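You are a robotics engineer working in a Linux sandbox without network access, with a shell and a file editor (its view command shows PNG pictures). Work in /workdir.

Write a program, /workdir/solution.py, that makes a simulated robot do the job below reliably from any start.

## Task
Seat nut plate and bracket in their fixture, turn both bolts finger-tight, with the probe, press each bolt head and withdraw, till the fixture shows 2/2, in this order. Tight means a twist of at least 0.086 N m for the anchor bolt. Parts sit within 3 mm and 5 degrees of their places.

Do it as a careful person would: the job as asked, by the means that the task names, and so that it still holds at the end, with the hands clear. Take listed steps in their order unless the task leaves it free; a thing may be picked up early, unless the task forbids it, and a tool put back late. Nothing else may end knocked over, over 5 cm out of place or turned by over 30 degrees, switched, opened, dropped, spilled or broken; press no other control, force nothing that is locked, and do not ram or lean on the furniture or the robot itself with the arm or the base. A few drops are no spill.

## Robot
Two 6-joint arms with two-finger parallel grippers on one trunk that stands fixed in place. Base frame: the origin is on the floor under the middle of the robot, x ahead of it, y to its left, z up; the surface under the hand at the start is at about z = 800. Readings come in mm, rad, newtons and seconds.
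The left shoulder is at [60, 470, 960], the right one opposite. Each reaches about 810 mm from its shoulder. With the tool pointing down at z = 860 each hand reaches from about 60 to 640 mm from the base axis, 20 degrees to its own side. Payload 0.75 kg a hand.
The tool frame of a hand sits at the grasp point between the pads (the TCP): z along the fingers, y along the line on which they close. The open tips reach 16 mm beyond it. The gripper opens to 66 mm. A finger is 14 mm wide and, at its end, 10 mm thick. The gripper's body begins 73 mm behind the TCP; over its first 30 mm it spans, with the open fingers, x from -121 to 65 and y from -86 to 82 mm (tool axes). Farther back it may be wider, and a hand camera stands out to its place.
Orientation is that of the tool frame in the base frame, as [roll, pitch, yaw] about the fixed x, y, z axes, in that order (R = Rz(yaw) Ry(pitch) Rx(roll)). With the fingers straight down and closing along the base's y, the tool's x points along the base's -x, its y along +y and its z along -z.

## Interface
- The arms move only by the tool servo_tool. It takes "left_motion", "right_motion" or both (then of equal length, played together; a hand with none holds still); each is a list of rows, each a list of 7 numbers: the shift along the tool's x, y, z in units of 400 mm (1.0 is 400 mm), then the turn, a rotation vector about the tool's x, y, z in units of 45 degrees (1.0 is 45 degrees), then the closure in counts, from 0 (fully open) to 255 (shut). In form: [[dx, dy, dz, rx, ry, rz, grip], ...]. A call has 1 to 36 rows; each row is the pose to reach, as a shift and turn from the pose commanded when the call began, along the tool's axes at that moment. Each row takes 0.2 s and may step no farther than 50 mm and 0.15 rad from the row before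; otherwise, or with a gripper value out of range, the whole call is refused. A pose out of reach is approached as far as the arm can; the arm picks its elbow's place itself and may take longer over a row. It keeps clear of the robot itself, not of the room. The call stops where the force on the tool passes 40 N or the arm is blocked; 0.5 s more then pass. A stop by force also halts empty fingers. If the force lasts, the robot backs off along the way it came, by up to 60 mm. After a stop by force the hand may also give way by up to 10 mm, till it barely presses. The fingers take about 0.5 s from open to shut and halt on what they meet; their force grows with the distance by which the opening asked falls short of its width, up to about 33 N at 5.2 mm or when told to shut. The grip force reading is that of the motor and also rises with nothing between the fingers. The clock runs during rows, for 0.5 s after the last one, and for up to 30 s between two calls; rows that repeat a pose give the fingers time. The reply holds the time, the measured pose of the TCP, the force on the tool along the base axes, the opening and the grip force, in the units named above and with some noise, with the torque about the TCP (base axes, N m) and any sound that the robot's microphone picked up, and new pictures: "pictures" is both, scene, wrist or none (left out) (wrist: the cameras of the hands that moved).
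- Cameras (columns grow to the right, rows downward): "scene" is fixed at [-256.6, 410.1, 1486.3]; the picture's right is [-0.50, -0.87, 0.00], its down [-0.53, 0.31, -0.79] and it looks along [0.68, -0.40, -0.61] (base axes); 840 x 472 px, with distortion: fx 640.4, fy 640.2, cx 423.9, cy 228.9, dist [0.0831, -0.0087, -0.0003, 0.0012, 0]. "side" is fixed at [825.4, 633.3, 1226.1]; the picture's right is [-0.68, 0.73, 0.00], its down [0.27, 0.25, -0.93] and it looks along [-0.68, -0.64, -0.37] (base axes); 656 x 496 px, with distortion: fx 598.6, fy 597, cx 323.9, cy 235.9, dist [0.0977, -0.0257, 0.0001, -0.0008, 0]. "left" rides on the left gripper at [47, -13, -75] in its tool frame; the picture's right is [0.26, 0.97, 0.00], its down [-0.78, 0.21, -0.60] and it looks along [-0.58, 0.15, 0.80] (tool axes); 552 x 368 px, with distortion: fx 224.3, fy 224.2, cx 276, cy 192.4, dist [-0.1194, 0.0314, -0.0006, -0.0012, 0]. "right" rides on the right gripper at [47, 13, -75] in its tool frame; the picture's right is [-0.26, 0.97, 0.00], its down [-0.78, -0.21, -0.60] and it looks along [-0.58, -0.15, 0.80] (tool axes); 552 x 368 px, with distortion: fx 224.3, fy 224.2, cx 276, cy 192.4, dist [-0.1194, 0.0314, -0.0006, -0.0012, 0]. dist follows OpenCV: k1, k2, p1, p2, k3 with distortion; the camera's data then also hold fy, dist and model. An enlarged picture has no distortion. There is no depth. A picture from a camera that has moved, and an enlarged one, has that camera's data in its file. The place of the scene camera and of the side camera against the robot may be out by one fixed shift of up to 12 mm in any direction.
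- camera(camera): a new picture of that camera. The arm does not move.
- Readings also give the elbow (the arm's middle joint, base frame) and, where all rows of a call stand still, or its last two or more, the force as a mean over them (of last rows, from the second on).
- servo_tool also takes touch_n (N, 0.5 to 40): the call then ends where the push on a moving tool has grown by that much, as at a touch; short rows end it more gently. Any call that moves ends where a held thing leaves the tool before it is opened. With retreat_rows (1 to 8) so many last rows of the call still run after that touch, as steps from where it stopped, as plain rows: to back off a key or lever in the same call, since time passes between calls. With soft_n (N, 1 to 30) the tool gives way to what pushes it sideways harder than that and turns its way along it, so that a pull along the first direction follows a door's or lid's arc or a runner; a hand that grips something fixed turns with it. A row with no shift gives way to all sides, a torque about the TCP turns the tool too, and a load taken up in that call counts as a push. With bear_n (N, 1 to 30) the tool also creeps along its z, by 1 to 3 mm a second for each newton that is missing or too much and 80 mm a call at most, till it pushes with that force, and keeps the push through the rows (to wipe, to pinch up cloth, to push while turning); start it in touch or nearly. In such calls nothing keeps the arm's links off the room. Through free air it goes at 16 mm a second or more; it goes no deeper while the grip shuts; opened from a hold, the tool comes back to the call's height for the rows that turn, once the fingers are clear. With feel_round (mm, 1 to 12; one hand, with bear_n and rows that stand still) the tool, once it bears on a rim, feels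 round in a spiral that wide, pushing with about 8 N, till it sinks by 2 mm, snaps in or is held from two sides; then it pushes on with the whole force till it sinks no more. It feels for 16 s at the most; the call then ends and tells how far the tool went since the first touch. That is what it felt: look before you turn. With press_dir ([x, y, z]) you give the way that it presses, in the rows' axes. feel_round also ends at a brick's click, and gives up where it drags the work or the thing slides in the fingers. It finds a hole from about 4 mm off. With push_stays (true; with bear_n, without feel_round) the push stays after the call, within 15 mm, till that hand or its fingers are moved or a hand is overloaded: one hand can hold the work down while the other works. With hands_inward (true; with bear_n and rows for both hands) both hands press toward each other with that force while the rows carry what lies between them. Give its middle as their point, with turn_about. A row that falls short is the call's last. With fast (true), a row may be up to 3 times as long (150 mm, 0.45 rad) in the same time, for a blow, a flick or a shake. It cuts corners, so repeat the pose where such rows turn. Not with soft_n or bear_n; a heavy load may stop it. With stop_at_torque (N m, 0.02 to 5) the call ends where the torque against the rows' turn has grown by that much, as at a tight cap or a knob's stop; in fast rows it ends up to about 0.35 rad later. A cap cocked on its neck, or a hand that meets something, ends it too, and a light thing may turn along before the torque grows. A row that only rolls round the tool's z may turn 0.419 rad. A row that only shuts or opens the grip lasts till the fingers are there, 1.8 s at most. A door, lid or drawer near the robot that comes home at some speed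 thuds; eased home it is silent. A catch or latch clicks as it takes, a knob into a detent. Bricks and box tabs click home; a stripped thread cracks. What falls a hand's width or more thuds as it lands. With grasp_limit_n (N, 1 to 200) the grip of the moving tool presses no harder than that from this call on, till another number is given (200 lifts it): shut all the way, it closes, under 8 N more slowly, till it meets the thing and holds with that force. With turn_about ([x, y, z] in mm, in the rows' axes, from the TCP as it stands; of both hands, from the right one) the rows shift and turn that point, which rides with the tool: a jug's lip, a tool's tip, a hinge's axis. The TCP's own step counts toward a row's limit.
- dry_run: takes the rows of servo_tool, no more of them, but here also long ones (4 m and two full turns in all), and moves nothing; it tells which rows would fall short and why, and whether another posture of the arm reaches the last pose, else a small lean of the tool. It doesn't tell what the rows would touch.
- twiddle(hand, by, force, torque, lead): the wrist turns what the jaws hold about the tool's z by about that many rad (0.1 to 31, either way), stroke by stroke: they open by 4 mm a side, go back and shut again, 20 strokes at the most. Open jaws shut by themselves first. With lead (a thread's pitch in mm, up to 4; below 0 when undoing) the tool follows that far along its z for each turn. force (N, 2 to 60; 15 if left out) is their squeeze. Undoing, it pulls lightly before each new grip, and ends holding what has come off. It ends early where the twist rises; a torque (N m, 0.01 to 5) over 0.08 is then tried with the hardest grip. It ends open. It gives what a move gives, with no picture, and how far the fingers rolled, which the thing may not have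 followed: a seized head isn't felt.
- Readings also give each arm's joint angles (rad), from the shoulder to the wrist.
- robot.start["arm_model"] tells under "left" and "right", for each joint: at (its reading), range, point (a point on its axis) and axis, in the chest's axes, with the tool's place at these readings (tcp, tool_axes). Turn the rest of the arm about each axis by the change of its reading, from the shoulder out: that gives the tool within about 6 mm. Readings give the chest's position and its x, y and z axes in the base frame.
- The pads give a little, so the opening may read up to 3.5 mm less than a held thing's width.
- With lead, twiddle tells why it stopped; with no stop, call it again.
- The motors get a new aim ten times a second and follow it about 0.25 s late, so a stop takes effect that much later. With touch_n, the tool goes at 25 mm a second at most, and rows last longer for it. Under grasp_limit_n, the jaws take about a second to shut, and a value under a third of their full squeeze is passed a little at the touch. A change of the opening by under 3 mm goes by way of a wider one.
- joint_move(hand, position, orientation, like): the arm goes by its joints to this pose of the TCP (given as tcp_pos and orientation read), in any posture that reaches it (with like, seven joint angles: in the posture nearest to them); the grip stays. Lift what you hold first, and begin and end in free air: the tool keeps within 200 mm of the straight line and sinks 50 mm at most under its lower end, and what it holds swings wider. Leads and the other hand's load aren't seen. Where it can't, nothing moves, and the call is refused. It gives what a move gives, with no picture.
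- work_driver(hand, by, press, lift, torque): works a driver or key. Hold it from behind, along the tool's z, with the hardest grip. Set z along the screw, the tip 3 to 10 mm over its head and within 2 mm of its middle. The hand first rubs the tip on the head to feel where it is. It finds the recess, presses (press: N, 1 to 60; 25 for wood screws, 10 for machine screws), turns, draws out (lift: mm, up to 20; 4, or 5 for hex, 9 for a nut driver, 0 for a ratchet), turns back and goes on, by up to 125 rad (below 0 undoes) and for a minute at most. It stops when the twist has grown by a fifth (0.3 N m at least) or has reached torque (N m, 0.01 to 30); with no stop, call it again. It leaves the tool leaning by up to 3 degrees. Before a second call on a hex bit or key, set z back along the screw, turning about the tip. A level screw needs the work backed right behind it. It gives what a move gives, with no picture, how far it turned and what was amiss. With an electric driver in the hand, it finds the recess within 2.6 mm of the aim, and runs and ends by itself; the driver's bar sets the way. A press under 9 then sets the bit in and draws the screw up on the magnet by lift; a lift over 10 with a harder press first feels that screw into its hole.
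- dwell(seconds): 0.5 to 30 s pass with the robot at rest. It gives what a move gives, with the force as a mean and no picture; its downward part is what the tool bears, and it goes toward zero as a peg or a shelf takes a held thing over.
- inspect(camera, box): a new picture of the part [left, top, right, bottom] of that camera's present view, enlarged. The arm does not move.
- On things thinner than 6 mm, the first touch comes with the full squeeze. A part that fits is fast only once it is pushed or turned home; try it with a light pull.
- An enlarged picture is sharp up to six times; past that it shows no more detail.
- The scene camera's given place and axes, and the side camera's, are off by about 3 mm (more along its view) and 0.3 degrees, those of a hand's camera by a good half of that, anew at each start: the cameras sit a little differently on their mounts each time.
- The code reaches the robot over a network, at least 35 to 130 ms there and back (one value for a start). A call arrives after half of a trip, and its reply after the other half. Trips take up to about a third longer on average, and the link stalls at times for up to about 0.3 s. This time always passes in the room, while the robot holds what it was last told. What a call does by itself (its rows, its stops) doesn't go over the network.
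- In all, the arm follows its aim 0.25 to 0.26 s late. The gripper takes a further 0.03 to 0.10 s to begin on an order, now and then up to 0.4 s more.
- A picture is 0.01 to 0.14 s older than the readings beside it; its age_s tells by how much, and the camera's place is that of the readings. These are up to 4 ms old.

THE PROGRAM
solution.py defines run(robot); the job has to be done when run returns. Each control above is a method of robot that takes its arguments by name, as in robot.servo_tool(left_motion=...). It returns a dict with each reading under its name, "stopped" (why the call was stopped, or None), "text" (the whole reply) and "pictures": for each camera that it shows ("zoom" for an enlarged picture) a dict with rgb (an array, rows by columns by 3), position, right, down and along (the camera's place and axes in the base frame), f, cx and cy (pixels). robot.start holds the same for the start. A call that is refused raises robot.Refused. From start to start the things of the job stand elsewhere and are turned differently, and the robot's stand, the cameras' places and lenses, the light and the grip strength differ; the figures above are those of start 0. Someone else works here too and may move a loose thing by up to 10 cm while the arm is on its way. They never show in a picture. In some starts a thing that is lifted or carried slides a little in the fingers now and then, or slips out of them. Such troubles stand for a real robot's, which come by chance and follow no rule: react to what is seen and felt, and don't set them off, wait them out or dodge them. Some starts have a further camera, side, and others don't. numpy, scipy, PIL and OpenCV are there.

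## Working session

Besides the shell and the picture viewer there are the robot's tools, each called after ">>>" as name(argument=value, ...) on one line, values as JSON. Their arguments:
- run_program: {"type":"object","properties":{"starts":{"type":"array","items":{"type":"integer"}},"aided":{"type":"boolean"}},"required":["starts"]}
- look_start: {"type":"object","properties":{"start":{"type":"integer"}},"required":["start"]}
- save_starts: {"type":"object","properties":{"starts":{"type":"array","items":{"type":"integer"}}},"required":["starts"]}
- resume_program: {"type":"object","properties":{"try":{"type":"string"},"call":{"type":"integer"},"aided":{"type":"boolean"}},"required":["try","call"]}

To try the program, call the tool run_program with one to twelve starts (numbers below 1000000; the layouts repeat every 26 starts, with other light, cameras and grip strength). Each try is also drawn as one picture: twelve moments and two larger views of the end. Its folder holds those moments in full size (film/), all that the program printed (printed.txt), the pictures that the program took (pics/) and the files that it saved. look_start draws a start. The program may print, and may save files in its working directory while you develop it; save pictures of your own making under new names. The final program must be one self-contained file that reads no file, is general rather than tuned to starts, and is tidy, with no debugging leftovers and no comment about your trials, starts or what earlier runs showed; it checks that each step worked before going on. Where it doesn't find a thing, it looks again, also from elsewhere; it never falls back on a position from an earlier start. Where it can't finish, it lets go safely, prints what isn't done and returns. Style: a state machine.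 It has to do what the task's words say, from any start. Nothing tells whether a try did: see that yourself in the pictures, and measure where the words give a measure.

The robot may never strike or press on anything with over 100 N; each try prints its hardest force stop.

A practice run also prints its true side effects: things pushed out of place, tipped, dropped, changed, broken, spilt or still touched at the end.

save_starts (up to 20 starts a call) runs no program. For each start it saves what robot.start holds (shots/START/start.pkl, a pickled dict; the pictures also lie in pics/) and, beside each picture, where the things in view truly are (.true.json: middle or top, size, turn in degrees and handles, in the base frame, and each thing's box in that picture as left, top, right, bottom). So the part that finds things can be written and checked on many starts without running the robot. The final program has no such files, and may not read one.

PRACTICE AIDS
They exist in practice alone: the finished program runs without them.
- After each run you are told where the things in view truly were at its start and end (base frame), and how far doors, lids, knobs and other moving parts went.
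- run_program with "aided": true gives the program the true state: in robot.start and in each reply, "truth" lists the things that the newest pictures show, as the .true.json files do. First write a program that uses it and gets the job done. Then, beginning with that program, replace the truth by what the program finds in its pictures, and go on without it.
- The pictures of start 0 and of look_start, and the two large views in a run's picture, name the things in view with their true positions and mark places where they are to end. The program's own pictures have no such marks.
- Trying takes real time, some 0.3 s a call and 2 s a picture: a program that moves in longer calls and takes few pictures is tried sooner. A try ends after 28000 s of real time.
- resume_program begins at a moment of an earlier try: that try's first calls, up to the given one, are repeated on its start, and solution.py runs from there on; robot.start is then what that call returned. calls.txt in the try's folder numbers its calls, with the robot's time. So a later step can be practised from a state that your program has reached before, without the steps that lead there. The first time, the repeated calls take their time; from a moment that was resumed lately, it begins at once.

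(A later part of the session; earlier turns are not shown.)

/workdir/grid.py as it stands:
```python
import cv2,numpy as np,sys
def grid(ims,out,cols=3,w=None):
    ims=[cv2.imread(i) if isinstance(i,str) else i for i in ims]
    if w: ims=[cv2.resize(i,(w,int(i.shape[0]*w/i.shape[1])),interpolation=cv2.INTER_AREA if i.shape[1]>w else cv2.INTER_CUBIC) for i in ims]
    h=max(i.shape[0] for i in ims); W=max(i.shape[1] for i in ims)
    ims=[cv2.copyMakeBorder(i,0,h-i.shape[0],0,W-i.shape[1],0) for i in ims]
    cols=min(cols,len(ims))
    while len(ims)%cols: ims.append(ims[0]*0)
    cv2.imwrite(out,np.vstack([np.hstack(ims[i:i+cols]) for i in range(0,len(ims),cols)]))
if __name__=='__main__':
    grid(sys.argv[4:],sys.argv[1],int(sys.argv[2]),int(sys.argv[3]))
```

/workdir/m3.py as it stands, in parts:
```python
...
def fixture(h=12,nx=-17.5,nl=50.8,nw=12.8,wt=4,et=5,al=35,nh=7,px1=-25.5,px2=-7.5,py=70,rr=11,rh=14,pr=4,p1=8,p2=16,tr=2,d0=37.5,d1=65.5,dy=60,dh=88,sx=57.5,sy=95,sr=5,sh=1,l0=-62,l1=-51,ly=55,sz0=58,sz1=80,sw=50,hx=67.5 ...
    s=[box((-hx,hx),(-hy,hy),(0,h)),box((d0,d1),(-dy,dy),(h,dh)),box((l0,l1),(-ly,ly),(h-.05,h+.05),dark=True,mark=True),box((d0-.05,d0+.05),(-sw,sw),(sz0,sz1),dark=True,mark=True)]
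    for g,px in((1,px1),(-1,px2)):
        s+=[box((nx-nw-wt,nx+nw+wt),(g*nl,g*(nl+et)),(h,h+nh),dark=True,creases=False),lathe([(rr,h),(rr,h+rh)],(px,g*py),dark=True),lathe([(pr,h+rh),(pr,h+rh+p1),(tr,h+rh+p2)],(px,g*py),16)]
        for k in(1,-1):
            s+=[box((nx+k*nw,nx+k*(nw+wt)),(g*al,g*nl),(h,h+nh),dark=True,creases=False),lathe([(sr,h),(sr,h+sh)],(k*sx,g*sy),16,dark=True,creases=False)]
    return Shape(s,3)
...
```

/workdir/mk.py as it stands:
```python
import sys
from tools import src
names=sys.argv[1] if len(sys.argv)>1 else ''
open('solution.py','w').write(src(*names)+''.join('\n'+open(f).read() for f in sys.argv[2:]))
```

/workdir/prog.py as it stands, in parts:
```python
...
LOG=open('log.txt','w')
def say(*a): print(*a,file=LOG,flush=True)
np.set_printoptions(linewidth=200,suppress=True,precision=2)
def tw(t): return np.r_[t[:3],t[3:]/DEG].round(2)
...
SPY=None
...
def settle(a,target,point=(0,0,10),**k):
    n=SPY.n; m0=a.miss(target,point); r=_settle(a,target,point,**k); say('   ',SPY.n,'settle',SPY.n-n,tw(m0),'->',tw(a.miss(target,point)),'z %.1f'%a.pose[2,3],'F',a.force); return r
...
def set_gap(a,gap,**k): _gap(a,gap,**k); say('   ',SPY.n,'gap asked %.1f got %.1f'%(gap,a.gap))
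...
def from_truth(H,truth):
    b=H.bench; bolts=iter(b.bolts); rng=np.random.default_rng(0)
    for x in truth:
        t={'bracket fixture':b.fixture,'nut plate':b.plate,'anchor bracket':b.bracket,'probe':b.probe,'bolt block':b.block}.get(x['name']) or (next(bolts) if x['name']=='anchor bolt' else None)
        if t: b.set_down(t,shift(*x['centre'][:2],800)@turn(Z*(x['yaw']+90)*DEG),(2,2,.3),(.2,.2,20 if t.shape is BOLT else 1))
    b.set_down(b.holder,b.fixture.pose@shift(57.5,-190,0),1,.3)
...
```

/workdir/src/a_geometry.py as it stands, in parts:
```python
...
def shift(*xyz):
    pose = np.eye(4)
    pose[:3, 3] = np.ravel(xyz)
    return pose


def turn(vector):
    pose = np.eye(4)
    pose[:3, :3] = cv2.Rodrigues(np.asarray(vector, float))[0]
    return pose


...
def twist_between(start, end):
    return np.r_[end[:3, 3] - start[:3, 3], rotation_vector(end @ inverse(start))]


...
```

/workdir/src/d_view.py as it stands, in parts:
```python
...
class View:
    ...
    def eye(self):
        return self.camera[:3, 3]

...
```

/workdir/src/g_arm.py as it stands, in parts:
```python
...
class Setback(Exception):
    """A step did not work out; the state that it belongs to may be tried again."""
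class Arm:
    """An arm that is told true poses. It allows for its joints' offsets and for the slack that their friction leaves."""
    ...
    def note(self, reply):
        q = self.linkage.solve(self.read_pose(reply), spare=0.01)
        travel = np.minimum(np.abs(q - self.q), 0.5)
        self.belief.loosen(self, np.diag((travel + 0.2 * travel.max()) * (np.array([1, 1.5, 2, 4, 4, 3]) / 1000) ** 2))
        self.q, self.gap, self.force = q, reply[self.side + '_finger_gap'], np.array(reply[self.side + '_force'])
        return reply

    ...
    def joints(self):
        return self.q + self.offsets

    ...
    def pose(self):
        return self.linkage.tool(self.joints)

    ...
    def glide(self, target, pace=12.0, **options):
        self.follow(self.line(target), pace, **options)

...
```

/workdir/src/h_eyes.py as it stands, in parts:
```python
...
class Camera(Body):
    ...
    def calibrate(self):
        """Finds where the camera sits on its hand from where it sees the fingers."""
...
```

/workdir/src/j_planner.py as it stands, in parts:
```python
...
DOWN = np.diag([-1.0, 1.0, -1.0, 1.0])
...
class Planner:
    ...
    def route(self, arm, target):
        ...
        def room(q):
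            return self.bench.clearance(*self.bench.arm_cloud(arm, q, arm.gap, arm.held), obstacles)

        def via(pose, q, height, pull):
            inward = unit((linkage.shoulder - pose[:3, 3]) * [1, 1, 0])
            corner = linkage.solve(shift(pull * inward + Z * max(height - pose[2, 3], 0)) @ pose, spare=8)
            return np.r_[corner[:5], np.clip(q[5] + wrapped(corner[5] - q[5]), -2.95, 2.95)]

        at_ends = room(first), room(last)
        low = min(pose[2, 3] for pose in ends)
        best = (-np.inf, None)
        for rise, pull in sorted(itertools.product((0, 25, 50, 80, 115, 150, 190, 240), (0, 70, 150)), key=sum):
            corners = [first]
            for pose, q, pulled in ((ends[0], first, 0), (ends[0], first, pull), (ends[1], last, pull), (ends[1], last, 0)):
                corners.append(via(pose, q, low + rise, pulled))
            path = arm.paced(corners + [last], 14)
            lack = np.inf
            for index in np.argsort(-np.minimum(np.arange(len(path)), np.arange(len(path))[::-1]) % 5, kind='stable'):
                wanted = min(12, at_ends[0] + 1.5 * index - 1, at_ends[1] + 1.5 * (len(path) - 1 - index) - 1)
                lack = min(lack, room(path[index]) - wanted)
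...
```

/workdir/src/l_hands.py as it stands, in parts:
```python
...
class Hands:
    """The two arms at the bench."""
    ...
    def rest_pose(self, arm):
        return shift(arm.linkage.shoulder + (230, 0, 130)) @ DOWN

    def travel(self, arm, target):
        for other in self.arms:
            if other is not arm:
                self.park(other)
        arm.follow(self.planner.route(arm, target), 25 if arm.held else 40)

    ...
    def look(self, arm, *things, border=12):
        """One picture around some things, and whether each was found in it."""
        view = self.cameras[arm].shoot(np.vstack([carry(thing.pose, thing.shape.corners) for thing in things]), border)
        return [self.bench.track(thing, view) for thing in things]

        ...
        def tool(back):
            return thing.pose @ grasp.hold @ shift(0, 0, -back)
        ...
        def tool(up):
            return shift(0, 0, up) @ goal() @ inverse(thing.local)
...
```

```bash
cd /workdir && tail -n 6 runs/008_start22/calls.txt | cut -c1-420; grep TEXT runs/008_start22/log.txt | cut -c100-700; echo; grep -v "^  File\|~~~" runs/008_start5/log.txt | cut -c1-300 | tail -n 14; tail -n 2 runs/008_start5/calls.txt | cut -c1-300; ls runs/008_start22 runs/008_start22/film
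```

```text
22 45.2 s servo_tool
23 45.3 s inspect
24 46.4 s servo_tool
25 47.4 s servo_tool
26 48.9 s servo_tool
27 49.9 s servo_tool
force on the tool passed its limit at 61 N (the readings are from after the stop); the commanded pose is now the measured one']

    9 fit fix sup 0.82 seen 0.83 [ 0.21  0.    0.62 -0.28  0.11 -0.14] sd [1.08 1.18 1.23 0.42 0.4  0.31]
offsets [ 0.54  0.58 -0.6  -2.42  0.82 -2.03] [ 48.12  11.7  -77.4 ]
calib True [ 47.34 -14.23 -76.58]
    14 fit fix sup 0.80 seen 0.63 [ 6.66 12.94 -1.39  2.11 -0.81 -0.59] sd [19.14 19.58 11.31  2.83  2.61  3.28]
    16 fit fix sup 0.76 seen 0.61 [ 0.02 -0.15 -0.39  0.13  0.06  0.15] sd [1.23 1.19 1.38 0.44 0.48 0.38]
    17 servo_tool TEXT ['stops so far: 1, the hardest at 40 N', 'stopped in row 30 (left hand): the force on the tool passed its limit at 40 N (the readings are from after the stop); the commanded pose is now the measured one']
Traceback (most recent call last):
<run_path>.Setback: the left arm was stopped: stopped in row 30 (left hand): the force on the tool passed its limit at 40 N (the readings are from after the stop); the commanded pose is now the measured one

16 32.4 s inspect
17 42.9 s servo_tool
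runs/008_start22:
calls.txt
f005_fix.jpg
f007_fix.jpg
f009_fix.jpg
f014_fix.jpg
f016_fix.jpg
f018_fix.jpg
f021_plate.jpg
f023_plate.jpg
film
film.png
log.txt
pics
printed.txt
solution.py

runs/008_start22/film:
00_0s.png
01_6s.png
02_6s.png
03_14s.png
04_23s.png
05_31s.png
06_31s.png
07_38s.png
08_43s.png
09_49s.png
10_49s.png
11_50s.png
```

View /workdir/runs/008_start22/f023_plate.jpg

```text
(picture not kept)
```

```bash
cd /workdir && python - <<'E'
import cv2,glob
from grid import grid
ims=[cv2.imread(f) for f in sorted(glob.glob('runs/008_start5/film/*.png'))[-3:]]+[cv2.imread(f) for f in sorted(glob.glob('runs/008_start22/film/*.png'))[-3:]]
print([i.shape for i in ims],sorted(glob.glob('runs/008_start5/film/*.png'))[-3:])
grid(ims,'v/a.png',3,600)
E
```

```text
[(400, 640, 3), (400, 640, 3), (400, 640, 3), (400, 640, 3), (400, 640, 3), (400, 640, 3)] ['runs/008_start5/film/09_43s.png', 'runs/008_start5/film/10_43s.png', 'runs/008_start5/film/11_43s.png']
```

View /workdir/v/a.png

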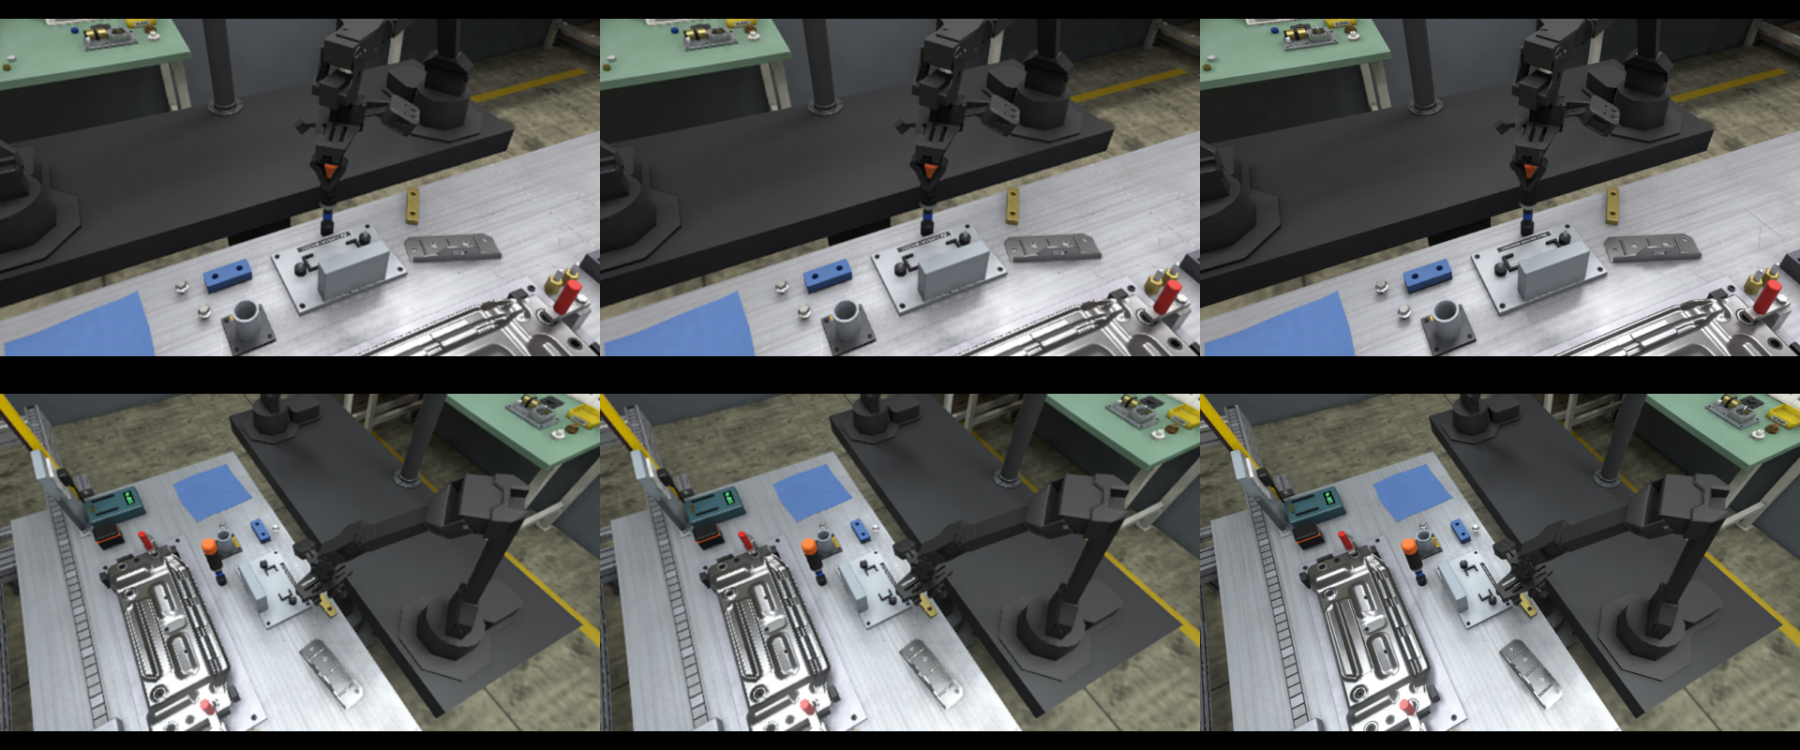

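```bash
cd /workdir && cat >> prog.py <<'E'
PLAYS=[]
_play=Arm.play
def play(a,path,**k):
    q0,l0=a.joints.copy(),a.lead.copy()
    try: _play(a,path,**k)
    finally:
        PLAYS.append(dict(n=SPY.n,q0=q0,l0=l0,path=np.array(path),q1=a.joints.copy(),l1=a.lead.copy(),F=a.force,side=a.side))
        if VERBOSE: say('     ',SPY.n,'play',len(path),'go',tw(twist_between(a.linkage.tool(q0),a.linkage.tool(path[-1])))[:3],'left',tw(twist_between(a.pose,a.linkage.tool(path[-1]))),'dq',((path[-1]-q0)*1000).round().astype(int),'e',((path[-1]-a.joints)*1000).round().astype(int),'F',a.force.round().astype(int))
Arm.play=play
VERBOSE=True
E
cat > test2.py <<'E'
def test(robot):
    H=Hands(robot); b=H.bench; from_truth(H,robot.start['truth']); rng=np.random.default_rng(0)
    a=H.arms[0]
    for r in (300,380,450,520,580):
      for pace in (2,5):
        T=shift(60+min(r,330),470+np.sqrt(max(r*r-330*330,0)),845)@turn(Z*rng.uniform(-1,1))@DOWN
        H.travel(a,shift(0,0,50)@T) if r<570 else H.travel(a,shift(0,0,30)@T)
        a.glide(shift(0,0,20)@T); a.glide(shift(0,0,10)@T,pace=pace); a.settle(shift(0,0,10)@T,across=.5,upward=1)
        a.glide(T,pace=pace); a.settle(T,across=.5,upward=1)
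        for k in range(2): a.settle(shift(*rng.normal(0,1.2,2),0)@T,across=.5,upward=1)
    pickle.dump(PLAYS,open('plays.pkl','wb'))
E
python mk.py abcdefghijl prog.py test2.py
```

```text
(no output)
```

>>> run_program(starts=[22,10], aided=true)

```text
start 22: the program ran to its end; ended at 237 s after 201 calls; force stops 0; side effects: none; picture: runs/009_start22/film.png
truly, at the start (base frame, mm): nut plate middle [260.0, 245.0, 807.0], turned -84.0 degrees; anchor bracket middle [335.0, 411.0, 819.0], turned -80.0 degrees; anchor bolt middle [261.0, -34.0, 813.0], turned -26.0 degrees; anchor bolt middle [396.0, -122.0, 813.0], turned 107.0 degrees; probe middle [472.0, 56.0, 890.0], turned -11.0 degrees; bracket fixture middle [358.0, 140.0, 844.0], turned -90.0 degrees; bolt block middle [305.0, -50.0, 811.0], turned -90.0 degrees; shop rag middle [373.0, -292.0, 801.0]; right nest clamp middle [605.0, -101.0, 882.0], turned to 0.0 degrees (shut 0.0, open 100.0); right bench drawer middle [390.0, 100.0, 677.0], slid to 0.0 (shut 0.0, open 330.0)
truly, at the end (base frame, mm): nut plate middle [260.0, 245.0, 807.0], turned -84.0 degrees; anchor bracket middle [335.0, 411.0, 819.0], turned -80.0 degrees; anchor bolt middle [261.0, -34.0, 813.0], turned -26.0 degrees; anchor bolt middle [396.0, -122.0, 813.0], turned 107.0 degrees; probe middle [472.0, 56.0, 890.0], turned -11.0 degrees; bracket fixture middle [358.0, 140.0, 844.0], turned -90.0 degrees; left bench drawer middle [390.0, 1100.0, 677.0], slid to 0.0 (shut 0.0, open 330.0); pallet switch middle [575.0, 1105.0, 882.0], turned to 0.0 degrees (shut 0.0, open 90.0); test bolt middle [600.0, 775.0, 856.0], turned to 0.0 degrees (shut 0.0, open 790.0); cordless nutrunner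 middle [620.0, 920.0, 953.0], turned -90.0 degrees; slide switch middle [575.0, 1195.0, 882.0], turned to 0.0 degrees (shut 0.0, open 90.0); emergency stop button middle [670.0, 1090.0, 898.0], slid to 0.0 (shut 0.0, open 8.0); flange bolt middle [545.0, 655.0, 826.0], turned -90.0 degrees; flange bolt middle [580.0, 655.0, 826.0], turned -21.0 degrees; shop rag middle [373.0, -292.0, 801.0]; battery pack middle [620.0, 920.0, 1119.0], turned -90.0 degrees
truly, parts that move: right nest clamp turns from 0 (shut) to 100 (open) degrees: 0 at the start, 0 to 0 on the way, 0 at the end; right bench drawer slides from 0 (shut) to 330 (open) mm: 0 at the start, 0 to 0 on the way, 0 at the end; left nest clamp turns from 0 (shut) to 100 (open) degrees: 0 at the start, 0 to 0 on the way, 0 at the end; test bolt turns from 0 (shut) to 790 (open) degrees: 0 at the start, 0 to 0 on the way, 0 at the end; pallet switch turns from 0 (shut) to 90 (open) degrees: 0 at the start, 0 to 0 on the way, 0 at the end; left bench drawer slides from 0 (shut) to 330 (open) mm: 0 at the start, 0 to 0 on the way, 0 at the end; slide switch turns from 0 (shut) to 90 (open) degrees: 0 at the start, 0 to 0 on the way, 0 at the end; emergency stop button slides from 0 (shut) to 8 (open) mm: 0 at the start, 0 to 0 on the way, 0 at the end

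start 10: the program ran to its end; ended at 254 s after 223 calls; force stops 0; side effects: none; picture: runs/009_start10/film.png
truly, at the start (base frame, mm): nut plate middle [332.0, 404.0, 807.0], turned 28.0 degrees; anchor bracket middle [448.0, 494.0, 819.0], turned -98.0 degrees; anchor bolt middle [462.0, 229.0, 813.0], turned 103.0 degrees; anchor bolt middle [366.0, 96.0, 813.0], turned -75.0 degrees; probe middle [307.0, -63.0, 890.0], turned -99.0 degrees; bracket fixture middle [358.0, 240.0, 844.0], turned -90.0 degrees; shop rag middle [373.0, -192.0, 801.0]; left nest clamp middle [605.0, 481.0, 882.0], turned to 0.0 degrees (shut 0.0, open 100.0); battery charger plug middle [740.0, -280.0, 940.0], turned -90.0 degrees; alignment pin middle [545.0, 550.0, 827.0], turned -70.0 degrees; battery charger middle [660.0, -240.0, 823.0], turned -90.0 degrees; seat pan middle [629.0, 240.0, 843.0], turned -90.0 degrees; bolt block middle [305.0, 50.0, 811.0], turned -90.0 degrees; alignment pin middle [545.0, 585.0, 827.0], turned -90.0 degrees; battery charger cord middle [710.0, -275.0, 828.0]
truly, at the end (base frame, mm): nut plate middle [332.0, 404.0, 807.0], turned 28.0 degrees; anchor bracket middle [448.0, 494.0, 819.0], turned -98.0 degrees; anchor bolt middle [462.0, 229.0, 813.0], turned 103.0 degrees; anchor bolt middle [366.0, 96.0, 813.0], turned -75.0 degrees; probe middle [307.0, -63.0, 890.0], turned -99.0 degrees; bracket fixture middle [358.0, 240.0, 844.0], turned -90.0 degrees; test bolt middle [600.0, 875.0, 856.0], turned to 0.0 degrees (shut 0.0, open 790.0); flange bolt middle [545.0, 755.0, 826.0], turned -90.0 degrees; flange bolt middle [580.0, 755.0, 826.0], turned -21.0 degrees; flange bolt middle [545.0, 710.0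, 826.0], turned -67.0 degrees; flange bolt middle [615.0, 755.0, 826.0], turned 48.0 degrees; flange bolt middle [580.0, 710.0, 826.0], turned 2.0 degrees; bolt tray middle [580.0, 710.0, 818.0], turned -90.0 degrees; flange bolt middle [545.0, 665.0, 826.0], turned -44.0 degrees; flange bolt middle [615.0, 710.0, 826.0], turned 71.0 degrees; scanner trigger middle [715.0, 852.0, 834.0], slid to -0.0 (shut 0.0, open 4.0)
truly, parts that move: left nest clamp turns from 0 (shut) to 100 (open) degrees: 0 at the start, 0 to 0 on the way, 0 at the end; test bolt turns from 0 (shut) to 790 (open) degrees: 0 at the start, 0 to 0 on the way, 0 at the end; scanner trigger slides from 0 (shut) to 4 (open) mm: -0 at the start, -0 to -0 on the way, -0 at the end
```

```bash
cd /workdir && cut -c1-190 runs/009_start22/log.txt | sed 's/  */ /g' | sed -n 30,85p; grep -c settle runs/009_start*/log.txt;  grep -h settle runs/009_start*/log.txt | awk '{print $3}' | sort | uniq -c
```

```text
 26 settle 6 [ 0.22 -1.34 -0.7 0.04 0.61 -0.21] -> [-0.29 0.41 0.7 -0.27 0.64 0.02] z 844.3 F [-3.3 -0.8 2.6]
 27 play 6 go [-0.3 1.1 50.7] left [ 3. 0.1 0.9 0.08 -0.51 -0. ] dq [ 7 -111 -74 -7 197 -540] e [-1 2 -6 2 -5 -1] F [-1 -1 -9]
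 28 play 4 go [ 3. 0.1 -29.1] left [-1. -0.2 0. -0.15 0.01 -0.29] dq [ -1 67 37 2 -113 -1] e [ 1 -3 4 -3 -1 8] F [3 1 6]
 29 play 4 go [ -1. -0.2 -10. ] left [ 0.3 -0.1 1.3 -0.15 0.01 -0.29] dq [ 1 21 16 -3 -37 8] e [ 1 -2 -3 -3 5 9] F [2 0 5]
 30 play 1 go [ 0.37 -0. 1.05] left [ 0.57 -0.8 1.05 0.21 -0.31 0.24] dq [ 0 -3 0 0 0 5] e [ -5 -4 1 5 -2 -12] F [ 6 0 -7]
 31 play 1 go [ 0.45 -0.89 1.27] left [-0.75 -0.49 -0.83 0.07 0.33 0.21] dq [-3 -4 0 0 0 -7] e [-2 3 -1 2 3 -7] F [13 1 -3]
 32 play 1 go [-0.46 -0.47 -1.31] left [-0.16 -0.27 -1.31 0. 0.17 -0.19] dq [-2 4 0 0 0 -5] e [-1 4 0 0 -1 2] F [2 1 5]
 32 settle 3 [ 0.3 -0.13 1.3 -0.15 0.01 -0.29] -> [-0.47 -0.28 -0.8 0.13 0.39 -0.18] z 855.8 F [2. 1. 5.1]
 33 play 4 go [ -0.4 -0.3 -10.8] left [ 0.1 0.3 0.7 0.06 -0.1 -0.23] dq [ -3 30 8 3 -31 -1] e [ 0 -2 0 2 0 3] F [2 1 7]
 33 settle 0 [ 0.12 0.31 0.7 0.06 -0.1 -0.23] -> [ 0.12 0.31 0.7 0.06 -0.1 -0.23] z 844.3 F [1.9 0.8 6.6]
 34 play 1 go [1.55 1.45 0. ] left [ 1.35 0.85 1.3 -0.08 -0.37 -0.21] dq [ 5 0 0 0 -8 9] e [ 4 -3 -2 -2 -2 9] F [ 2 -1 5]
 35 play 1 go [0.97 0.83 2.51] left [-0.43 -1.27 -0.39 0.06 0.18 0.53] dq [ 3 -8 0 0 0 7] e [ -5 1 0 2 2 -16] F [13 0 -4]
 36 play 1 go [-0.26 -1.25 -0.7 ] left [ 0.04 -0.85 0.1 -0.09 0.05 -0.15] dq [ -4 2 0 0 0 -13] e [-2 0 -1 -2 1 2] F [3 0 6]
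 37 play 1 go [ 0. -0.87 0. ] left [ 0.3 -0.57 0.3 0.01 -0.16 -0.05] dq [-3 0 0 0 0 0] e [-2 -1 1 0 -2 -1] F [0 1 6]
 38 play 1 go [ 0.5 -0.56 0. ] left [ 1. 0.34 0.5 0.05 -0.26 -0.11] dq [-2 0 0 0 -2 0] e [ 1 -1 -1 1 -3 2] F [-2 1 5]
 39 play 1 go [1.08 0.33 0.57] left [ 0.28 -0.37 0.97 -0.04 -0.03 0.06] dq [ 1 0 -3 0 0 0] e [-1 -2 -2 -1 3 -1] F [-10 0 2]
 40 play 1 go [ 0.31 -0.36 0.81] left [-1.69 0.34 -0.39 0.07 0.25 -0.07] dq [-1 -3 0 0 0 0] e [ 0 -1 3 2 2 0] F [-3 1 -9]
 41 play 1 go [-1.73 0.33 -0.02] left [ 0.17 0.03 -0.42 0.03 -0.23 -0.17] dq [1 0 0 0 9 0] e [ 0 -1 3 1 -6 2] F [-2 -1 -7]
 41 settle 8 [ 1.68 1.45 0.7 0.06 -0.1 -0.23] -> [ 0.25 0.05 -0.5 0.06 0.07 -0.23] z 845.5 F [-2.1 -1. -7.2]
 42 play 1 go [-1.99 -2.59 0.01] left [-0.59 -0.69 -0.09 0.01 0.16 -0.13] dq [-9 0 0 0 10 -4] e [-2 0 0 0 2 0] F [ 0 1 -7]
 43 play 1 go [-0.35 -0.7 -0.9 ] left [ 0.75 -0. 1.5 -0.06 -0.32 -0.19] dq [-2 3 0 0 0 0] e [ 1 -5 0 -1 0 5] F [-4 2 4]
 44 play 1 go [ 0.64 -0. 1.66] left [ 1.24 0.6 1.76 -0.04 -0.52 0.41] dq [ 0 -6 0 0 0 3] e [ 2 -6 0 -1 -3 -4] F [ 2 0 -6]
 45 play 1 go [0.92 0.58 2.35] left [ 0.62 0.58 -0.15 0.08 -0.29 0.21] dq [ 2 -8 0 0 0 -5] e [ 1 -1 2 2 -6 -4] F [-1 0 -9]
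 46 play 1 go [ 0.85 0.6 -0.01] left [ 0.45 0.2 -0.51 -0.01 -0.08 -0.23] dq [ 2 0 0 0 -4 0] e [ 1 2 0 0 -3 5] F [-2 -2 -8]
 47 play 1 go [ 0.46 -0. -0.99] left [-1.24 -0.1 -1.09 0.02 0.4 -0.12] dq [ 0 3 0 0 -4 0] e [-1 3 1 0 3 1] F [-5 0 3]
 48 play 1 go [-1.39 0.01 -0.73] left [-1.89 0.11 -0.43 0.17 0.29 -0.22] dq [0 0 3 0 0 4] e [-2 -1 4 4 3 0] F [ 2 -1 6]
 49 play 1 go [-1.83 0.01 -0.96] left [-0.93 -0.39 -0.56 -0.08 0.16 0.29] dq [0 0 4 0 0 4] e [ 0 0 2 -2 0 -4] F [ 4 -1 5]
 49 settle 8 [-2.16 -2.61 -0.5 0.06 0.07 -0.23] -> [-1. -0.19 -0.5 0.15 -0.26 0.28] z 845.5 F [ 3.6 -0.9 4.6]
 50 play 7 go [ 29.8 189.71 49.5 ] left [ 2.5 1.51 1.4 0.2 -0.21 0.12] dq [ 521 115 -371 4 251 708] e [ 0 3 -10 1 2 -3] F [-12 -8 -2]
 51 play 4 go [ 2.5 1.51 -28.6 ] left [-1.9 -0.39 -0.1 0.02 0.01 0.12] dq [ 0 56 29 1 -90 -3] e [ 1 -5 8 0 -3 -1] F [3 2 6]
 52 play 7 go [ -1.9 -0.39 -10.1 ] left [ 0.3 0.41 2.1 0.37 0.13 -0.34] dq [ 1 14 19 0 -33 -1] e [-3 -4 -3 8 5 -2] F [4 2 6]
 53 play 1 go [0.31 0.53 1.9 ] left [ 0.81 0.43 2.5 0.01 -0.22 0.31] dq [ 0 -5 0 2 0 5] e [ 1 -4 -4 -2 4 -3] F [ 6 3 -4]
 54 play 1 go [0.64 0.36 2.61] left [ 0.54 -0.04 1.61 0.13 -0.25 -0. ] dq [ 0 -7 0 0 0 -5] e [-1 -5 1 0 -1 0] F [ 8 5 -5]
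 55 play 1 go [ 0.58 -0.11 1.63] left [ 0.78 -0.11 0.83 -0. -0.23 -0.29] dq [-1 -4 0 0 0 0] e [ 0 -2 -1 -3 -1 6] F [ 6 4 -7]
 56 play 1 go [ 0.89 -0.08 0.47] left [ 0.29 0.02 -0.73 0.01 0.16 0.13] dq [-1 0 -2 0 0 2] e [-1 3 -2 2 1 -5] F [ 4 2 -6]
 56 settle 4 [ 0.28 0.48 2.1 0.37 0.13 -0.34] -> [ 0.22 0. -0.3 -0.07 0.45 0.12] z 855.3 F [ 3.8 2.3 -6.1]
 57 play 7 go [ 0.3 0.01 -10.3 ] left [-0.8 -1.39 -2.1 -0.23 0.47 0.12] dq [ -2 25 3 4 -21 -6] e [-2 5 0 1 4 -5] F [1 2 6]
 58 play 1 go [-0.81 -1.38 -2.09] left [ 1.19 0.22 1.01 0.06 -0.29 0.05] dq [-2 5 0 0 4 -4] e [ 0 -2 -2 -2 -2 0] F [-4 0 2]
 59 play 1 go [1.25 0.26 0.74] left [ 0.25 1.56 0.44 0.21 -0.2 -0.37] dq [ 0 0 -3 -2 0 0] e [ 2 -1 -1 2 -3 8] F [-6 -2 1]
 60 play 1 go [ 0.26 1.47 -0. ] left [-1.14 -0.43 -0.3 -0.25 0.14 0.07] dq [ 0 0 0 7 -5 2] e [ 2 0 2 -3 3 3] F [-8 -3 2]
 61 play 1 go [-1.02 -0.57 0. ] left [-0.32 -0.47 -0.3 -0.23 -0.11 0.06] dq [0 0 0 0 6 0] e [ 2 -1 2 -6 -1 4] F [-7 -3 0]
 61 settle 4 [-0.88 -1.43 -2.1 -0.23 0.47 0.12] -> [-0.42 -0.36 0.1 -0.42 -0.45 0.12] z 844.9 F [-6.9 -3.2 -0.3]
 62 play 1 go [-0.27 -2.94 0. ] left [-0.67 0.16 0.4 0.12 0.14 -0.09] dq [ 0 0 0 -15 8 7] e [ 0 -2 1 4 2 -1] F [-2 -2 1]
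 63 play 1 go [-0.67 0.18 0. ] left [ 0.43 0.38 -0.1 -0.04 -0.09 0.12] dq [0 0 0 3 2 0] e [ 1 1 -1 -2 -1 0] F [-4 -3 -1]
 63 settle 2 [-0.37 -3.15 0.1 -0.42 -0.45 0.12] -> [ 0.37 0.3 0.4 0.45 -0.67 0.12] z 844.6 F [-4.4 -3. -0.6]
 64 play 1 go [ 0.08 1.61 -0.01] left [-0.02 1.41 -0.11 0.12 -0.21 0.21] dq [ 4 0 0 0 -4 0] e [ 3 0 1 0 -5 0] F [-9 -6 2]
 65 play 1 go [-0.01 1.42 -0.01] left [-1.21 -1.58 -0.21 -0.25 0.42 0.24] dq [ 3 0 0 0 -3 0] e [-2 0 1 0 8 -6] F [ 1 -1 2]
 66 play 1 go [-1.19 -1.57 0.01] left [ 0.71 0.03 -0.09 0.1 -0.14 0.17] dq [-2 0 0 0 9 -5] e [-1 0 0 0 -3 -4] F [-11 -5 0]
 67 play 1 go [ 0.69 0.05 -0.01] left [-0.71 0.75 0.29 0.14 0.11 -0.51] dq [ 0 0 0 -2 -3 0] e [ 1 -1 0 4 1 7] F [-5 -3 1]
 68 play 1 go [-0.49 0.85 -0. ] left [-1.69 -0.55 -0.3 -0.2 0.45 -0.22] dq [0 0 0 6 0 3] e [0 1 0 1 8 4] F [1 1 3]
 69 play 1 go [-1.88 -0.67 0.01] left [-0.98 -0.97 0.31 -0.24 0.29 0.01] dq [ 0 0 0 2 10 2] e [ 0 -1 0 -1 7 0] F [-2 -1 1]
 70 play 1 go [-0.99 -0.96 0.01] left [-0.99 0.54 0.01 0.1 0.27 0.59] dq [ 0 0 0 -2 7 0] e [ 1 0 0 5 3 -13] F [ 1 -1 1]
 71 play 1 go [-0.98 0.52 0. ] left [ 2.12 -0.08 -0.2 -0.11 -0.54 -0.13] dq [ 0 0 0 6 3 -12] e [ 0 1 -1 -8 -7 8] F [-4 -2 -1]
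 71 settle 8 [ 0.05 1.6 0.4 0.45 -0.67 0.12] -> [ 2.13 -0.14 0.1 0.21 -1.12 -0.1 ] z 844.9 F [-3.7 -1.8 -0.9]
 72 play 12 go [ 2.2 1.31 50.1 ] left [ 1.7 0.91 1.6 0.62 -0.47 -0.35] dq [ 4 -95 -55 -8 132 1291] e [-3 -4 0 6 -8 0] F [-1 -2 -9]
 73 play 4 go [ 1.7 0.91 -28.4 ] left [-0.5 -0.39 -2.2 -0.14 -0.04 0.17] dq [ -3 48 39 6 -100 0] e [ 1 3 5 -3 -7 0] F [2 2 6]
runs/009_start10/log.txt:40
runs/009_start22/log.txt:40
      8 0
      7 1
      7 2
     13 3
     10 4
      6 5
      7 6
      6 7
     16 8
```

```bash
cd /workdir && cat > test2.py <<'E'
def test(robot):
    global VERBOSE
    VERBOSE=False
    H=Hands(robot); b=H.bench; from_truth(H,robot.start['truth']); rng=np.random.default_rng(0)
    a=H.arms[0]; T=shift(390,700,900)@DOWN
    H.travel(a,T); q0=a.q.copy(); L=a.linkage
    def rows(R,**k):
        r=robot.servo_tool(left_motion=[[*(np.array(x,float)/np.repeat([400,np.pi/4],3)).tolist(),0] for x in R],**k); a.note(r)
        return ' '.join('%d'%v for v in np.round((a.q-q0)*1000))
    Z6=np.zeros(6); e=np.eye(6)
    say('zero',*[rows([Z6]) for k in range(8)],sep=' | ')
    say('tiny',*[rows([e[0]*.01*(-1)**k]) for k in range(8)],sep=' | ')
    say('y.5',*[rows([e[1]*.5*(-1)**k]) for k in range(8)],sep=' | ')
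    say('y2',*[rows([e[1]*2*(-1)**k]) for k in range(8)],sep=' | ')
    for name,v in (('y8',e[1]*8),('z8',e[2]*8),('rz',e[5]*.03)):
        o=[rows([v*(-1)**k]*2) for k in range(12)]
        say(name,*o[::2],sep=' | '); say(name,*o[1::2],sep=' | ')
    for name,v in (('y8slow',e[1]*8),):
        o=[rows([v*(-1)**k*j/8 for j in range(1,9)]) for k in range(12)]
        say(name,*o[::2],sep=' | '); say(name,*o[1::2],sep=' | ')
    say('long zero',*[rows([Z6]*20) for k in range(6)],sep=' | ')
    o=[]
    for k in range(6): a.note(robot.dwell(seconds=4)); o.append(' '.join('%d'%v for v in np.round((a.q-q0)*1000)))
    say('dwell',*o,sep=' | ')
    say('ramp y',*[rows([e[1]*.4]) for k in range(20)],sep=' | ')
    say('ramp x',*[rows([e[0]*.4]) for k in range(20)],sep=' | ')
E
python mk.py abcdefghijl prog.py test2.py
```

```text
(no output)
```

>>> run_program(starts=[22], aided=true)

```text
start 22: the program ran to its end; ended at 15 s after 10 calls; force stops 0; side effects: none; picture: runs/010_start22/film.png
truly, at the start (base frame, mm): nut plate middle [260.0, 245.0, 807.0], turned -84.0 degrees; anchor bracket middle [335.0, 411.0, 819.0], turned -80.0 degrees; anchor bolt middle [261.0, -34.0, 813.0], turned -26.0 degrees; anchor bolt middle [396.0, -122.0, 813.0], turned 107.0 degrees; probe middle [472.0, 56.0, 890.0], turned -11.0 degrees; bracket fixture middle [358.0, 140.0, 844.0], turned -90.0 degrees; bolt block middle [305.0, -50.0, 811.0], turned -90.0 degrees; shop rag middle [373.0, -292.0, 801.0]; right nest clamp middle [605.0, -101.0, 882.0], turned to 0.0 degrees (shut 0.0, open 100.0); right bench drawer middle [390.0, 100.0, 677.0], slid to 0.0 (shut 0.0, open 330.0)
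truly, at the end (base frame, mm): nut plate middle [260.0, 245.0, 807.0], turned -84.0 degrees; anchor bracket middle [335.0, 411.0, 819.0], turned -80.0 degrees; anchor bolt middle [261.0, -34.0, 813.0], turned -26.0 degrees; anchor bolt middle [396.0, -122.0, 813.0], turned 107.0 degrees; probe middle [472.0, 56.0, 890.0], turned -11.0 degrees; bracket fixture middle [358.0, 140.0, 844.0], turned -90.0 degrees; flange bolt middle [545.0, 655.0, 826.0], turned -90.0 degrees; flange bolt middle [545.0, 610.0, 826.0], turned -67.0 degrees; flange bolt middle [580.0, 655.0, 826.0], turned -21.0 degrees; flange bolt middle [545.0, 565.0, 826.0], turned -44.0 degrees; flange bolt middle [580.0, 610.0, 826.0], turned 2.0 degrees; bolt tray middle [580.0, 610.0, 818.0], turned -90.0 degrees; test bolt middle [600.0, 775.0, 856.0], turned to 0.0 degrees (shut 0.0, open 790.0); flange bolt middle [615.0, 655.0, 826.0], turned 48.0 degrees; flange bolt middle [615.0, 610.0, 826.0], turned 71.0 degrees; alignment pin middle [545.0, 485.0, 827.0], turned -90.0 degrees
truly, parts that move: right nest clamp turns from 0 (shut) to 100 (open) degrees: 0 at the start, 0 to 0 on the way, 0 at the end; right bench drawer slides from 0 (shut) to 330 (open) mm: 0 at the start, 0 to 0 on the way, 0 at the end; test bolt turns from 0 (shut) to 790 (open) degrees: 0 at the start, 0 to 0 on the way, 0 at the end
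EXC
```

```bash
cd /workdir && cat runs/010_start22/log.txt
```

```text
Traceback (most recent call last):
  File "solution.py", line 1124, in run
    try: test(SPY)
         ~~~~^^^^^
  File "solution.py", line 1147, in test
    say('zero',*[rows([Z6]) for k in range(8)],sep=' | ')
    ~~~^^^^^^^^^^^^^^^^^^^^^^^^^^^^^^^^^^^^^^^^^^^^^^^^^^
TypeError: say() got an unexpected keyword argument 'sep'
```

```bash
cd /workdir && sed -i 's/^def say(\*a): print(\*a,file=LOG,flush=True)/def say(*a,**k): print(*a,file=LOG,flush=True,**k)/' prog.py && python mk.py abcdefghijl prog.py test2.py
```

```text
(no output)
```

>>> run_program(starts=[22], aided=true)

```text
start 22: the program ran to its end; ended at 181 s after 134 calls; force stops 0; side effects: none; picture: runs/011_start22/film.png
truly, at the start (base frame, mm): nut plate middle [260.0, 245.0, 807.0], turned -84.0 degrees; anchor bracket middle [335.0, 411.0, 819.0], turned -80.0 degrees; anchor bolt middle [261.0, -34.0, 813.0], turned -26.0 degrees; anchor bolt middle [396.0, -122.0, 813.0], turned 107.0 degrees; probe middle [472.0, 56.0, 890.0], turned -11.0 degrees; bracket fixture middle [358.0, 140.0, 844.0], turned -90.0 degrees; bolt block middle [305.0, -50.0, 811.0], turned -90.0 degrees; shop rag middle [373.0, -292.0, 801.0]; right nest clamp middle [605.0, -101.0, 882.0], turned to 0.0 degrees (shut 0.0, open 100.0); right bench drawer middle [390.0, 100.0, 677.0], slid to 0.0 (shut 0.0, open 330.0)
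truly, at the end (base frame, mm): nut plate middle [260.0, 245.0, 807.0], turned -84.0 degrees; anchor bracket middle [335.0, 411.0, 819.0], turned -80.0 degrees; anchor bolt middle [261.0, -34.0, 813.0], turned -26.0 degrees; anchor bolt middle [396.0, -122.0, 813.0], turned 107.0 degrees; probe middle [472.0, 56.0, 890.0], turned -11.0 degrees; bracket fixture middle [358.0, 140.0, 844.0], turned -90.0 degrees; flange bolt middle [545.0, 655.0, 826.0], turned -90.0 degrees; flange bolt middle [545.0, 610.0, 826.0], turned -67.0 degrees; flange bolt middle [580.0, 655.0, 826.0], turned -21.0 degrees; flange bolt middle [545.0, 565.0, 826.0], turned -44.0 degrees; flange bolt middle [580.0, 610.0, 826.0], turned 2.0 degrees; test bolt middle [600.0, 775.0, 856.0], turned to 0.0 degrees (shut 0.0, open 790.0); bolt tray middle [580.0, 610.0, 818.0], turned -90.0 degrees; flange bolt middle [615.0, 655.0, 826.0], turned 48.0 degrees; flange bolt middle [615.0, 610.0, 826.0], turned 71.0 degrees; alignment pin middle [545.0, 485.0, 827.0], turned -90.0 degrees
truly, parts that move: right nest clamp turns from 0 (shut) to 100 (open) degrees: 0 at the start, 0 to 0 on the way, 0 at the end; right bench drawer slides from 0 (shut) to 330 (open) mm: 0 at the start, 0 to 0 on the way, 0 at the end; test bolt turns from 0 (shut) to 790 (open) degrees: 0 at the start, 0 to 0 on the way, 0 at the end
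```

```bash
cd /workdir && cat runs/011_start22/log.txt
```

```text
zero | 0 0 -1 0 1 0 | 0 1 -2 0 1 0 | 0 1 -3 0 2 0 | 1 1 -2 -1 0 1 | 1 1 -3 -1 1 1 | 1 1 -3 -1 1 1 | 1 1 -4 -1 1 2 | 1 1 -4 -1 1 2
tiny | 1 2 -5 -1 1 1 | 1 2 -5 -1 2 2 | 1 2 -5 -1 2 2 | 1 2 -6 -1 2 2 | 1 2 -6 -1 2 2 | 1 3 -6 -1 2 2 | 1 3 -6 -1 2 2 | 1 3 -6 -1 2 2
y.5 | 2 3 -7 -1 2 3 | 3 3 -7 -1 2 3 | 3 4 -6 -1 1 3 | 3 4 -7 -1 1 4 | 3 4 -7 -1 1 4 | 3 5 -7 -1 1 4 | 4 5 -8 -3 2 5 | 3 5 -8 -1 2 3
y2 | 6 7 -9 -2 3 6 | 7 8 -9 -2 3 8 | 7 8 -9 -2 3 8 | 7 8 -10 -2 3 8 | 7 9 -9 -2 2 8 | 7 9 -9 -2 2 8 | 7 9 -9 -2 2 8 | 7 9 -9 -2 1 7
y8 | 19 20 -21 -1 3 19 | 18 19 -20 -1 2 19 | 19 21 -25 -2 8 19 | 20 21 -23 -2 4 20 | 18 21 -24 -1 4 19 | 17 24 -25 -2 5 18
y8 | 7 20 -17 0 3 7 | 9 20 -18 -1 3 10 | 8 20 -18 -3 5 9 | 7 22 -18 0 4 7 | 7 24 -20 0 4 8 | 7 24 -23 -2 6 8
z8 | 7 23 -8 -2 -16 7 | 6 23 -7 -3 -20 8 | 5 24 -5 -2 -18 6 | 4 24 -4 -2 -16 6 | 5 24 -4 -2 -17 6 | 4 24 -5 -2 -16 6
z8 | 6 23 -8 -2 -5 6 | 6 24 -7 -2 -4 7 | 4 24 -4 -1 -4 4 | 4 24 -3 -2 -4 5 | 4 23 -3 -2 -4 5 | 4 25 -7 -2 -1 5
rz | 4 25 -9 -2 0 33 | 5 25 -10 -1 1 33 | 5 24 -9 0 0 29 | 4 23 -8 2 -2 26 | 1 23 -8 2 -4 22 | 2 23 -9 2 -1 22
rz | 4 24 -8 0 -1 6 | 4 24 -9 2 -1 5 | 5 23 -8 1 -1 2 | 2 22 -7 3 -3 -3 | 2 23 -8 0 -4 0 | 2 23 -9 0 -3 4
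y8slow | 16 22 -24 0 5 10 | 17 21 -24 -2 7 13 | 15 22 -23 -1 7 10 | 17 21 -23 0 7 11 | 19 23 -27 0 9 14 | 17 23 -24 -1 7 12
y8slow | 9 21 -14 0 2 6 | 7 22 -19 -1 6 4 | 8 21 -16 0 4 5 | 7 22 -19 -1 6 4 | 9 23 -17 0 6 6 | 6 23 -17 0 5 3
long zero | 5 22 -14 0 4 2 | 4 21 -12 0 3 2 | 4 20 -11 0 3 2 | 4 20 -10 0 2 2 | 4 20 -10 0 3 1 | 4 19 -10 -1 2 2
dwell | 4 19 -10 -1 2 2 | 3 19 -10 -1 3 2 | 3 19 -10 -1 3 2 | 3 19 -10 0 2 1 | 3 19 -10 0 2 1 | 4 18 -10 0 2 1
ramp y | 4 18 -10 0 2 1 | 4 18 -10 0 2 1 | 4 18 -10 0 2 1 | 4 19 -9 -1 0 2 | 4 19 -10 -1 1 2 | 4 19 -11 -1 1 2 | 5 19 -12 -1 1 2 | 5 18 -11 -1 2 3 | 7 20 -13 -1 3 5 | 8 19 -12 -1 0 4 | 8 18 -13 0 2 2 | 8 19 -14 0 3 3 | 10 19 -16 -1 2 5 | 12 20 -18 1 3 6 | 13 19 -17 0 1 8 | 13 19 -18 0 2 8 | 14 20 -23 -2 4 9 | 15 19 -23 0 3 10 | 16 20 -23 0 4 10 | 17 20 -24 0 4 11
ramp x | 17 20 -24 0 4 11 | 18 20 -24 0 4 13 | 18 21 -24 0 4 13 | 18 21 -24 0 4 13 | 18 21 -24 0 4 13 | 18 21 -24 0 3 13 | 20 21 -24 -1 4 15 | 21 21 -25 -1 5 18 | 21 22 -25 0 7 17 | 22 22 -22 1 5 17 | 22 22 -22 1 5 18 | 23 22 -21 1 5 18 | 23 22 -18 -1 4 20 | 24 22 -17 -1 4 20 | 23 22 -18 0 5 20 | 25 21 -16 0 4 22 | 26 21 -15 0 3 22 | 26 20 -11 0 3 21 | 27 21 -10 0 4 23 | 27 21 -9 0 3 23
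```

```bash
cd /workdir && python - <<'E'
p='src/j_planner.py'; s=open(p).read()
s=s.replace('''        at_ends = room(first), room(last)
''','''        at_ends = room(first), room(last)
        if at_ends[1] < -1:
            raise Setback(f'the {arm.side} arm has no room where it is to go')
''')
open(p,'w').write(s)
E
cat > test2.py <<'E'
def test(robot):
    global VERBOSE
    VERBOSE=False
    H=Hands(robot); b=H.bench; from_truth(H,robot.start['truth']); a=H.arms[0]
    H.travel(a,shift(0,0,-110)@H.rest_pose(a)@shift(-90,0,0)); say('calib',H.cameras[a].calibrate(),H.cameras[a].local[:3,3])
    for dx,yaw,z in ((-70,0,200),(-40,-.9,150),(-40,.9,150)):
        H.travel(a,b.fixture.pose@shift(dx,0,z)@turn(Z*yaw)@DOWN); H.look(a,b.fixture,border=30)
    a.set_gap(40)
    T=b.fixture.pose@shift(-10,150,15.5)@DOWN@turn(Z*1.57)
    H.travel(a,shift(0,0,50)@T); H.look(a,b.fixture)
    a.glide(shift(0,0,8)@T,pace=4); a.settle(shift(0,0,8)@T,across=2,upward=3,degrees=.4)
    def rows(R,**k):
        r=robot.servo_tool(left_motion=[[0,0,x/400,0,0,0,a.closure] for x in R],**k); a.note(r)
        return '%.1f/%d'%(a.pose[2,3]-800,a.force[2])
    say(*[rows([.5,1]) for k in range(36)],tw(twist_between(T,a.pose)))
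    for pace in (1,2,3,5,8):
        a.lead=np.zeros(6); a.glide(shift(0,0,30)@T); a.glide(shift(0,0,14)@T,pace=4); z=a.pose[2,3]
        try: a.glide(shift(0,0,-4)@T,pace=pace,touching=True)
        except Setback: pass
        say('pace',pace,'from %.1f to %.1f'%(z-800,a.pose[2,3]-800),a.force)
E
python mk.py abcdefghijl prog.py test2.py
```

```text
(no output)
```

>>> run_program(starts=[4], aided=true)

```text
start 4: the program ran to its end; ended at 100 s after 64 calls; force stops 1, the hardest at 45 N; side effects: none; picture: runs/012_start4/film.png
truly, at the start (base frame, mm): nut plate middle [286.0, 319.0, 807.0], turned -140.0 degrees; anchor bracket middle [422.0, 347.0, 819.0], turned -121.0 degrees; anchor bolt middle [349.0, -42.0, 813.0], turned 124.0 degrees; anchor bolt middle [249.0, -2.0, 813.0], turned 80.0 degrees; probe middle [465.0, -19.0, 890.0], turned -140.0 degrees; bracket fixture middle [358.0, 90.0, 844.0], turned -90.0 degrees; bolt block middle [305.0, -100.0, 811.0], turned -90.0 degrees; right nest clamp middle [605.0, -151.0, 882.0], turned to 0.0 degrees (shut 0.0, open 100.0); shop rag middle [373.0, -342.0, 801.0]; right bench drawer middle [390.0, 50.0, 677.0], slid to 0.0 (shut 0.0, open 330.0); left nest clamp middle [605.0, 331.0, 882.0], turned to 0.0 degrees (shut 0.0, open 100.0); seat pan middle [630.0, 90.0, 843.0], turned -90.0 degrees
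truly, at the end (base frame, mm): nut plate middle [286.0, 319.0, 807.0], turned -140.0 degrees; anchor bracket middle [422.0, 347.0, 819.0], turned -121.0 degrees; anchor bolt middle [349.0, -42.0, 813.0], turned 124.0 degrees; anchor bolt middle [249.0, -2.0, 813.0], turned 80.0 degrees; probe middle [465.0, -19.0, 890.0], turned -140.0 degrees; bracket fixture middle [358.0, 90.0, 844.0], turned -90.0 degrees; right bench drawer middle [390.0, 50.0, 677.0], slid to 0.0 (shut 0.0, open 330.0); alignment pin middle [545.0, 400.0, 827.0], turned -70.0 degrees; alignment pin middle [545.0, 435.0, 827.0], turned -90.0 degrees; left nest clamp middle [605.0, 331.0, 882.0], turned to 0.0 degrees (shut 0.0, open 100.0); shop rag middle [373.0, -342.0, 801.0]; seat pan middle [630.0, 90.0, 843.0], turned -90.0 degrees; flange bolt middle [545.0, 515.0, 826.0], turned -44.0 degrees; bolt block middle [305.0, -100.0, 811.0], turned -90.0 degrees; bolt tray middle [580.0, 560.0, 818.0], turned -90.0 degrees; flange bolt middle [580.0, 605.0, 826.0], turned -21.0 degrees
truly, parts that move: right nest clamp turns from 0 (shut) to 100 (open) degrees: 0 at the start, 0 to 0 on the way, 0 at the end; right bench drawer slides from 0 (shut) to 330 (open) mm: 0 at the start, 0 to 0 on the way, 0 at the end; left nest clamp turns from 0 (shut) to 100 (open) degrees: 0 at the start, 0 to 0 on the way, 0 at the end
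```

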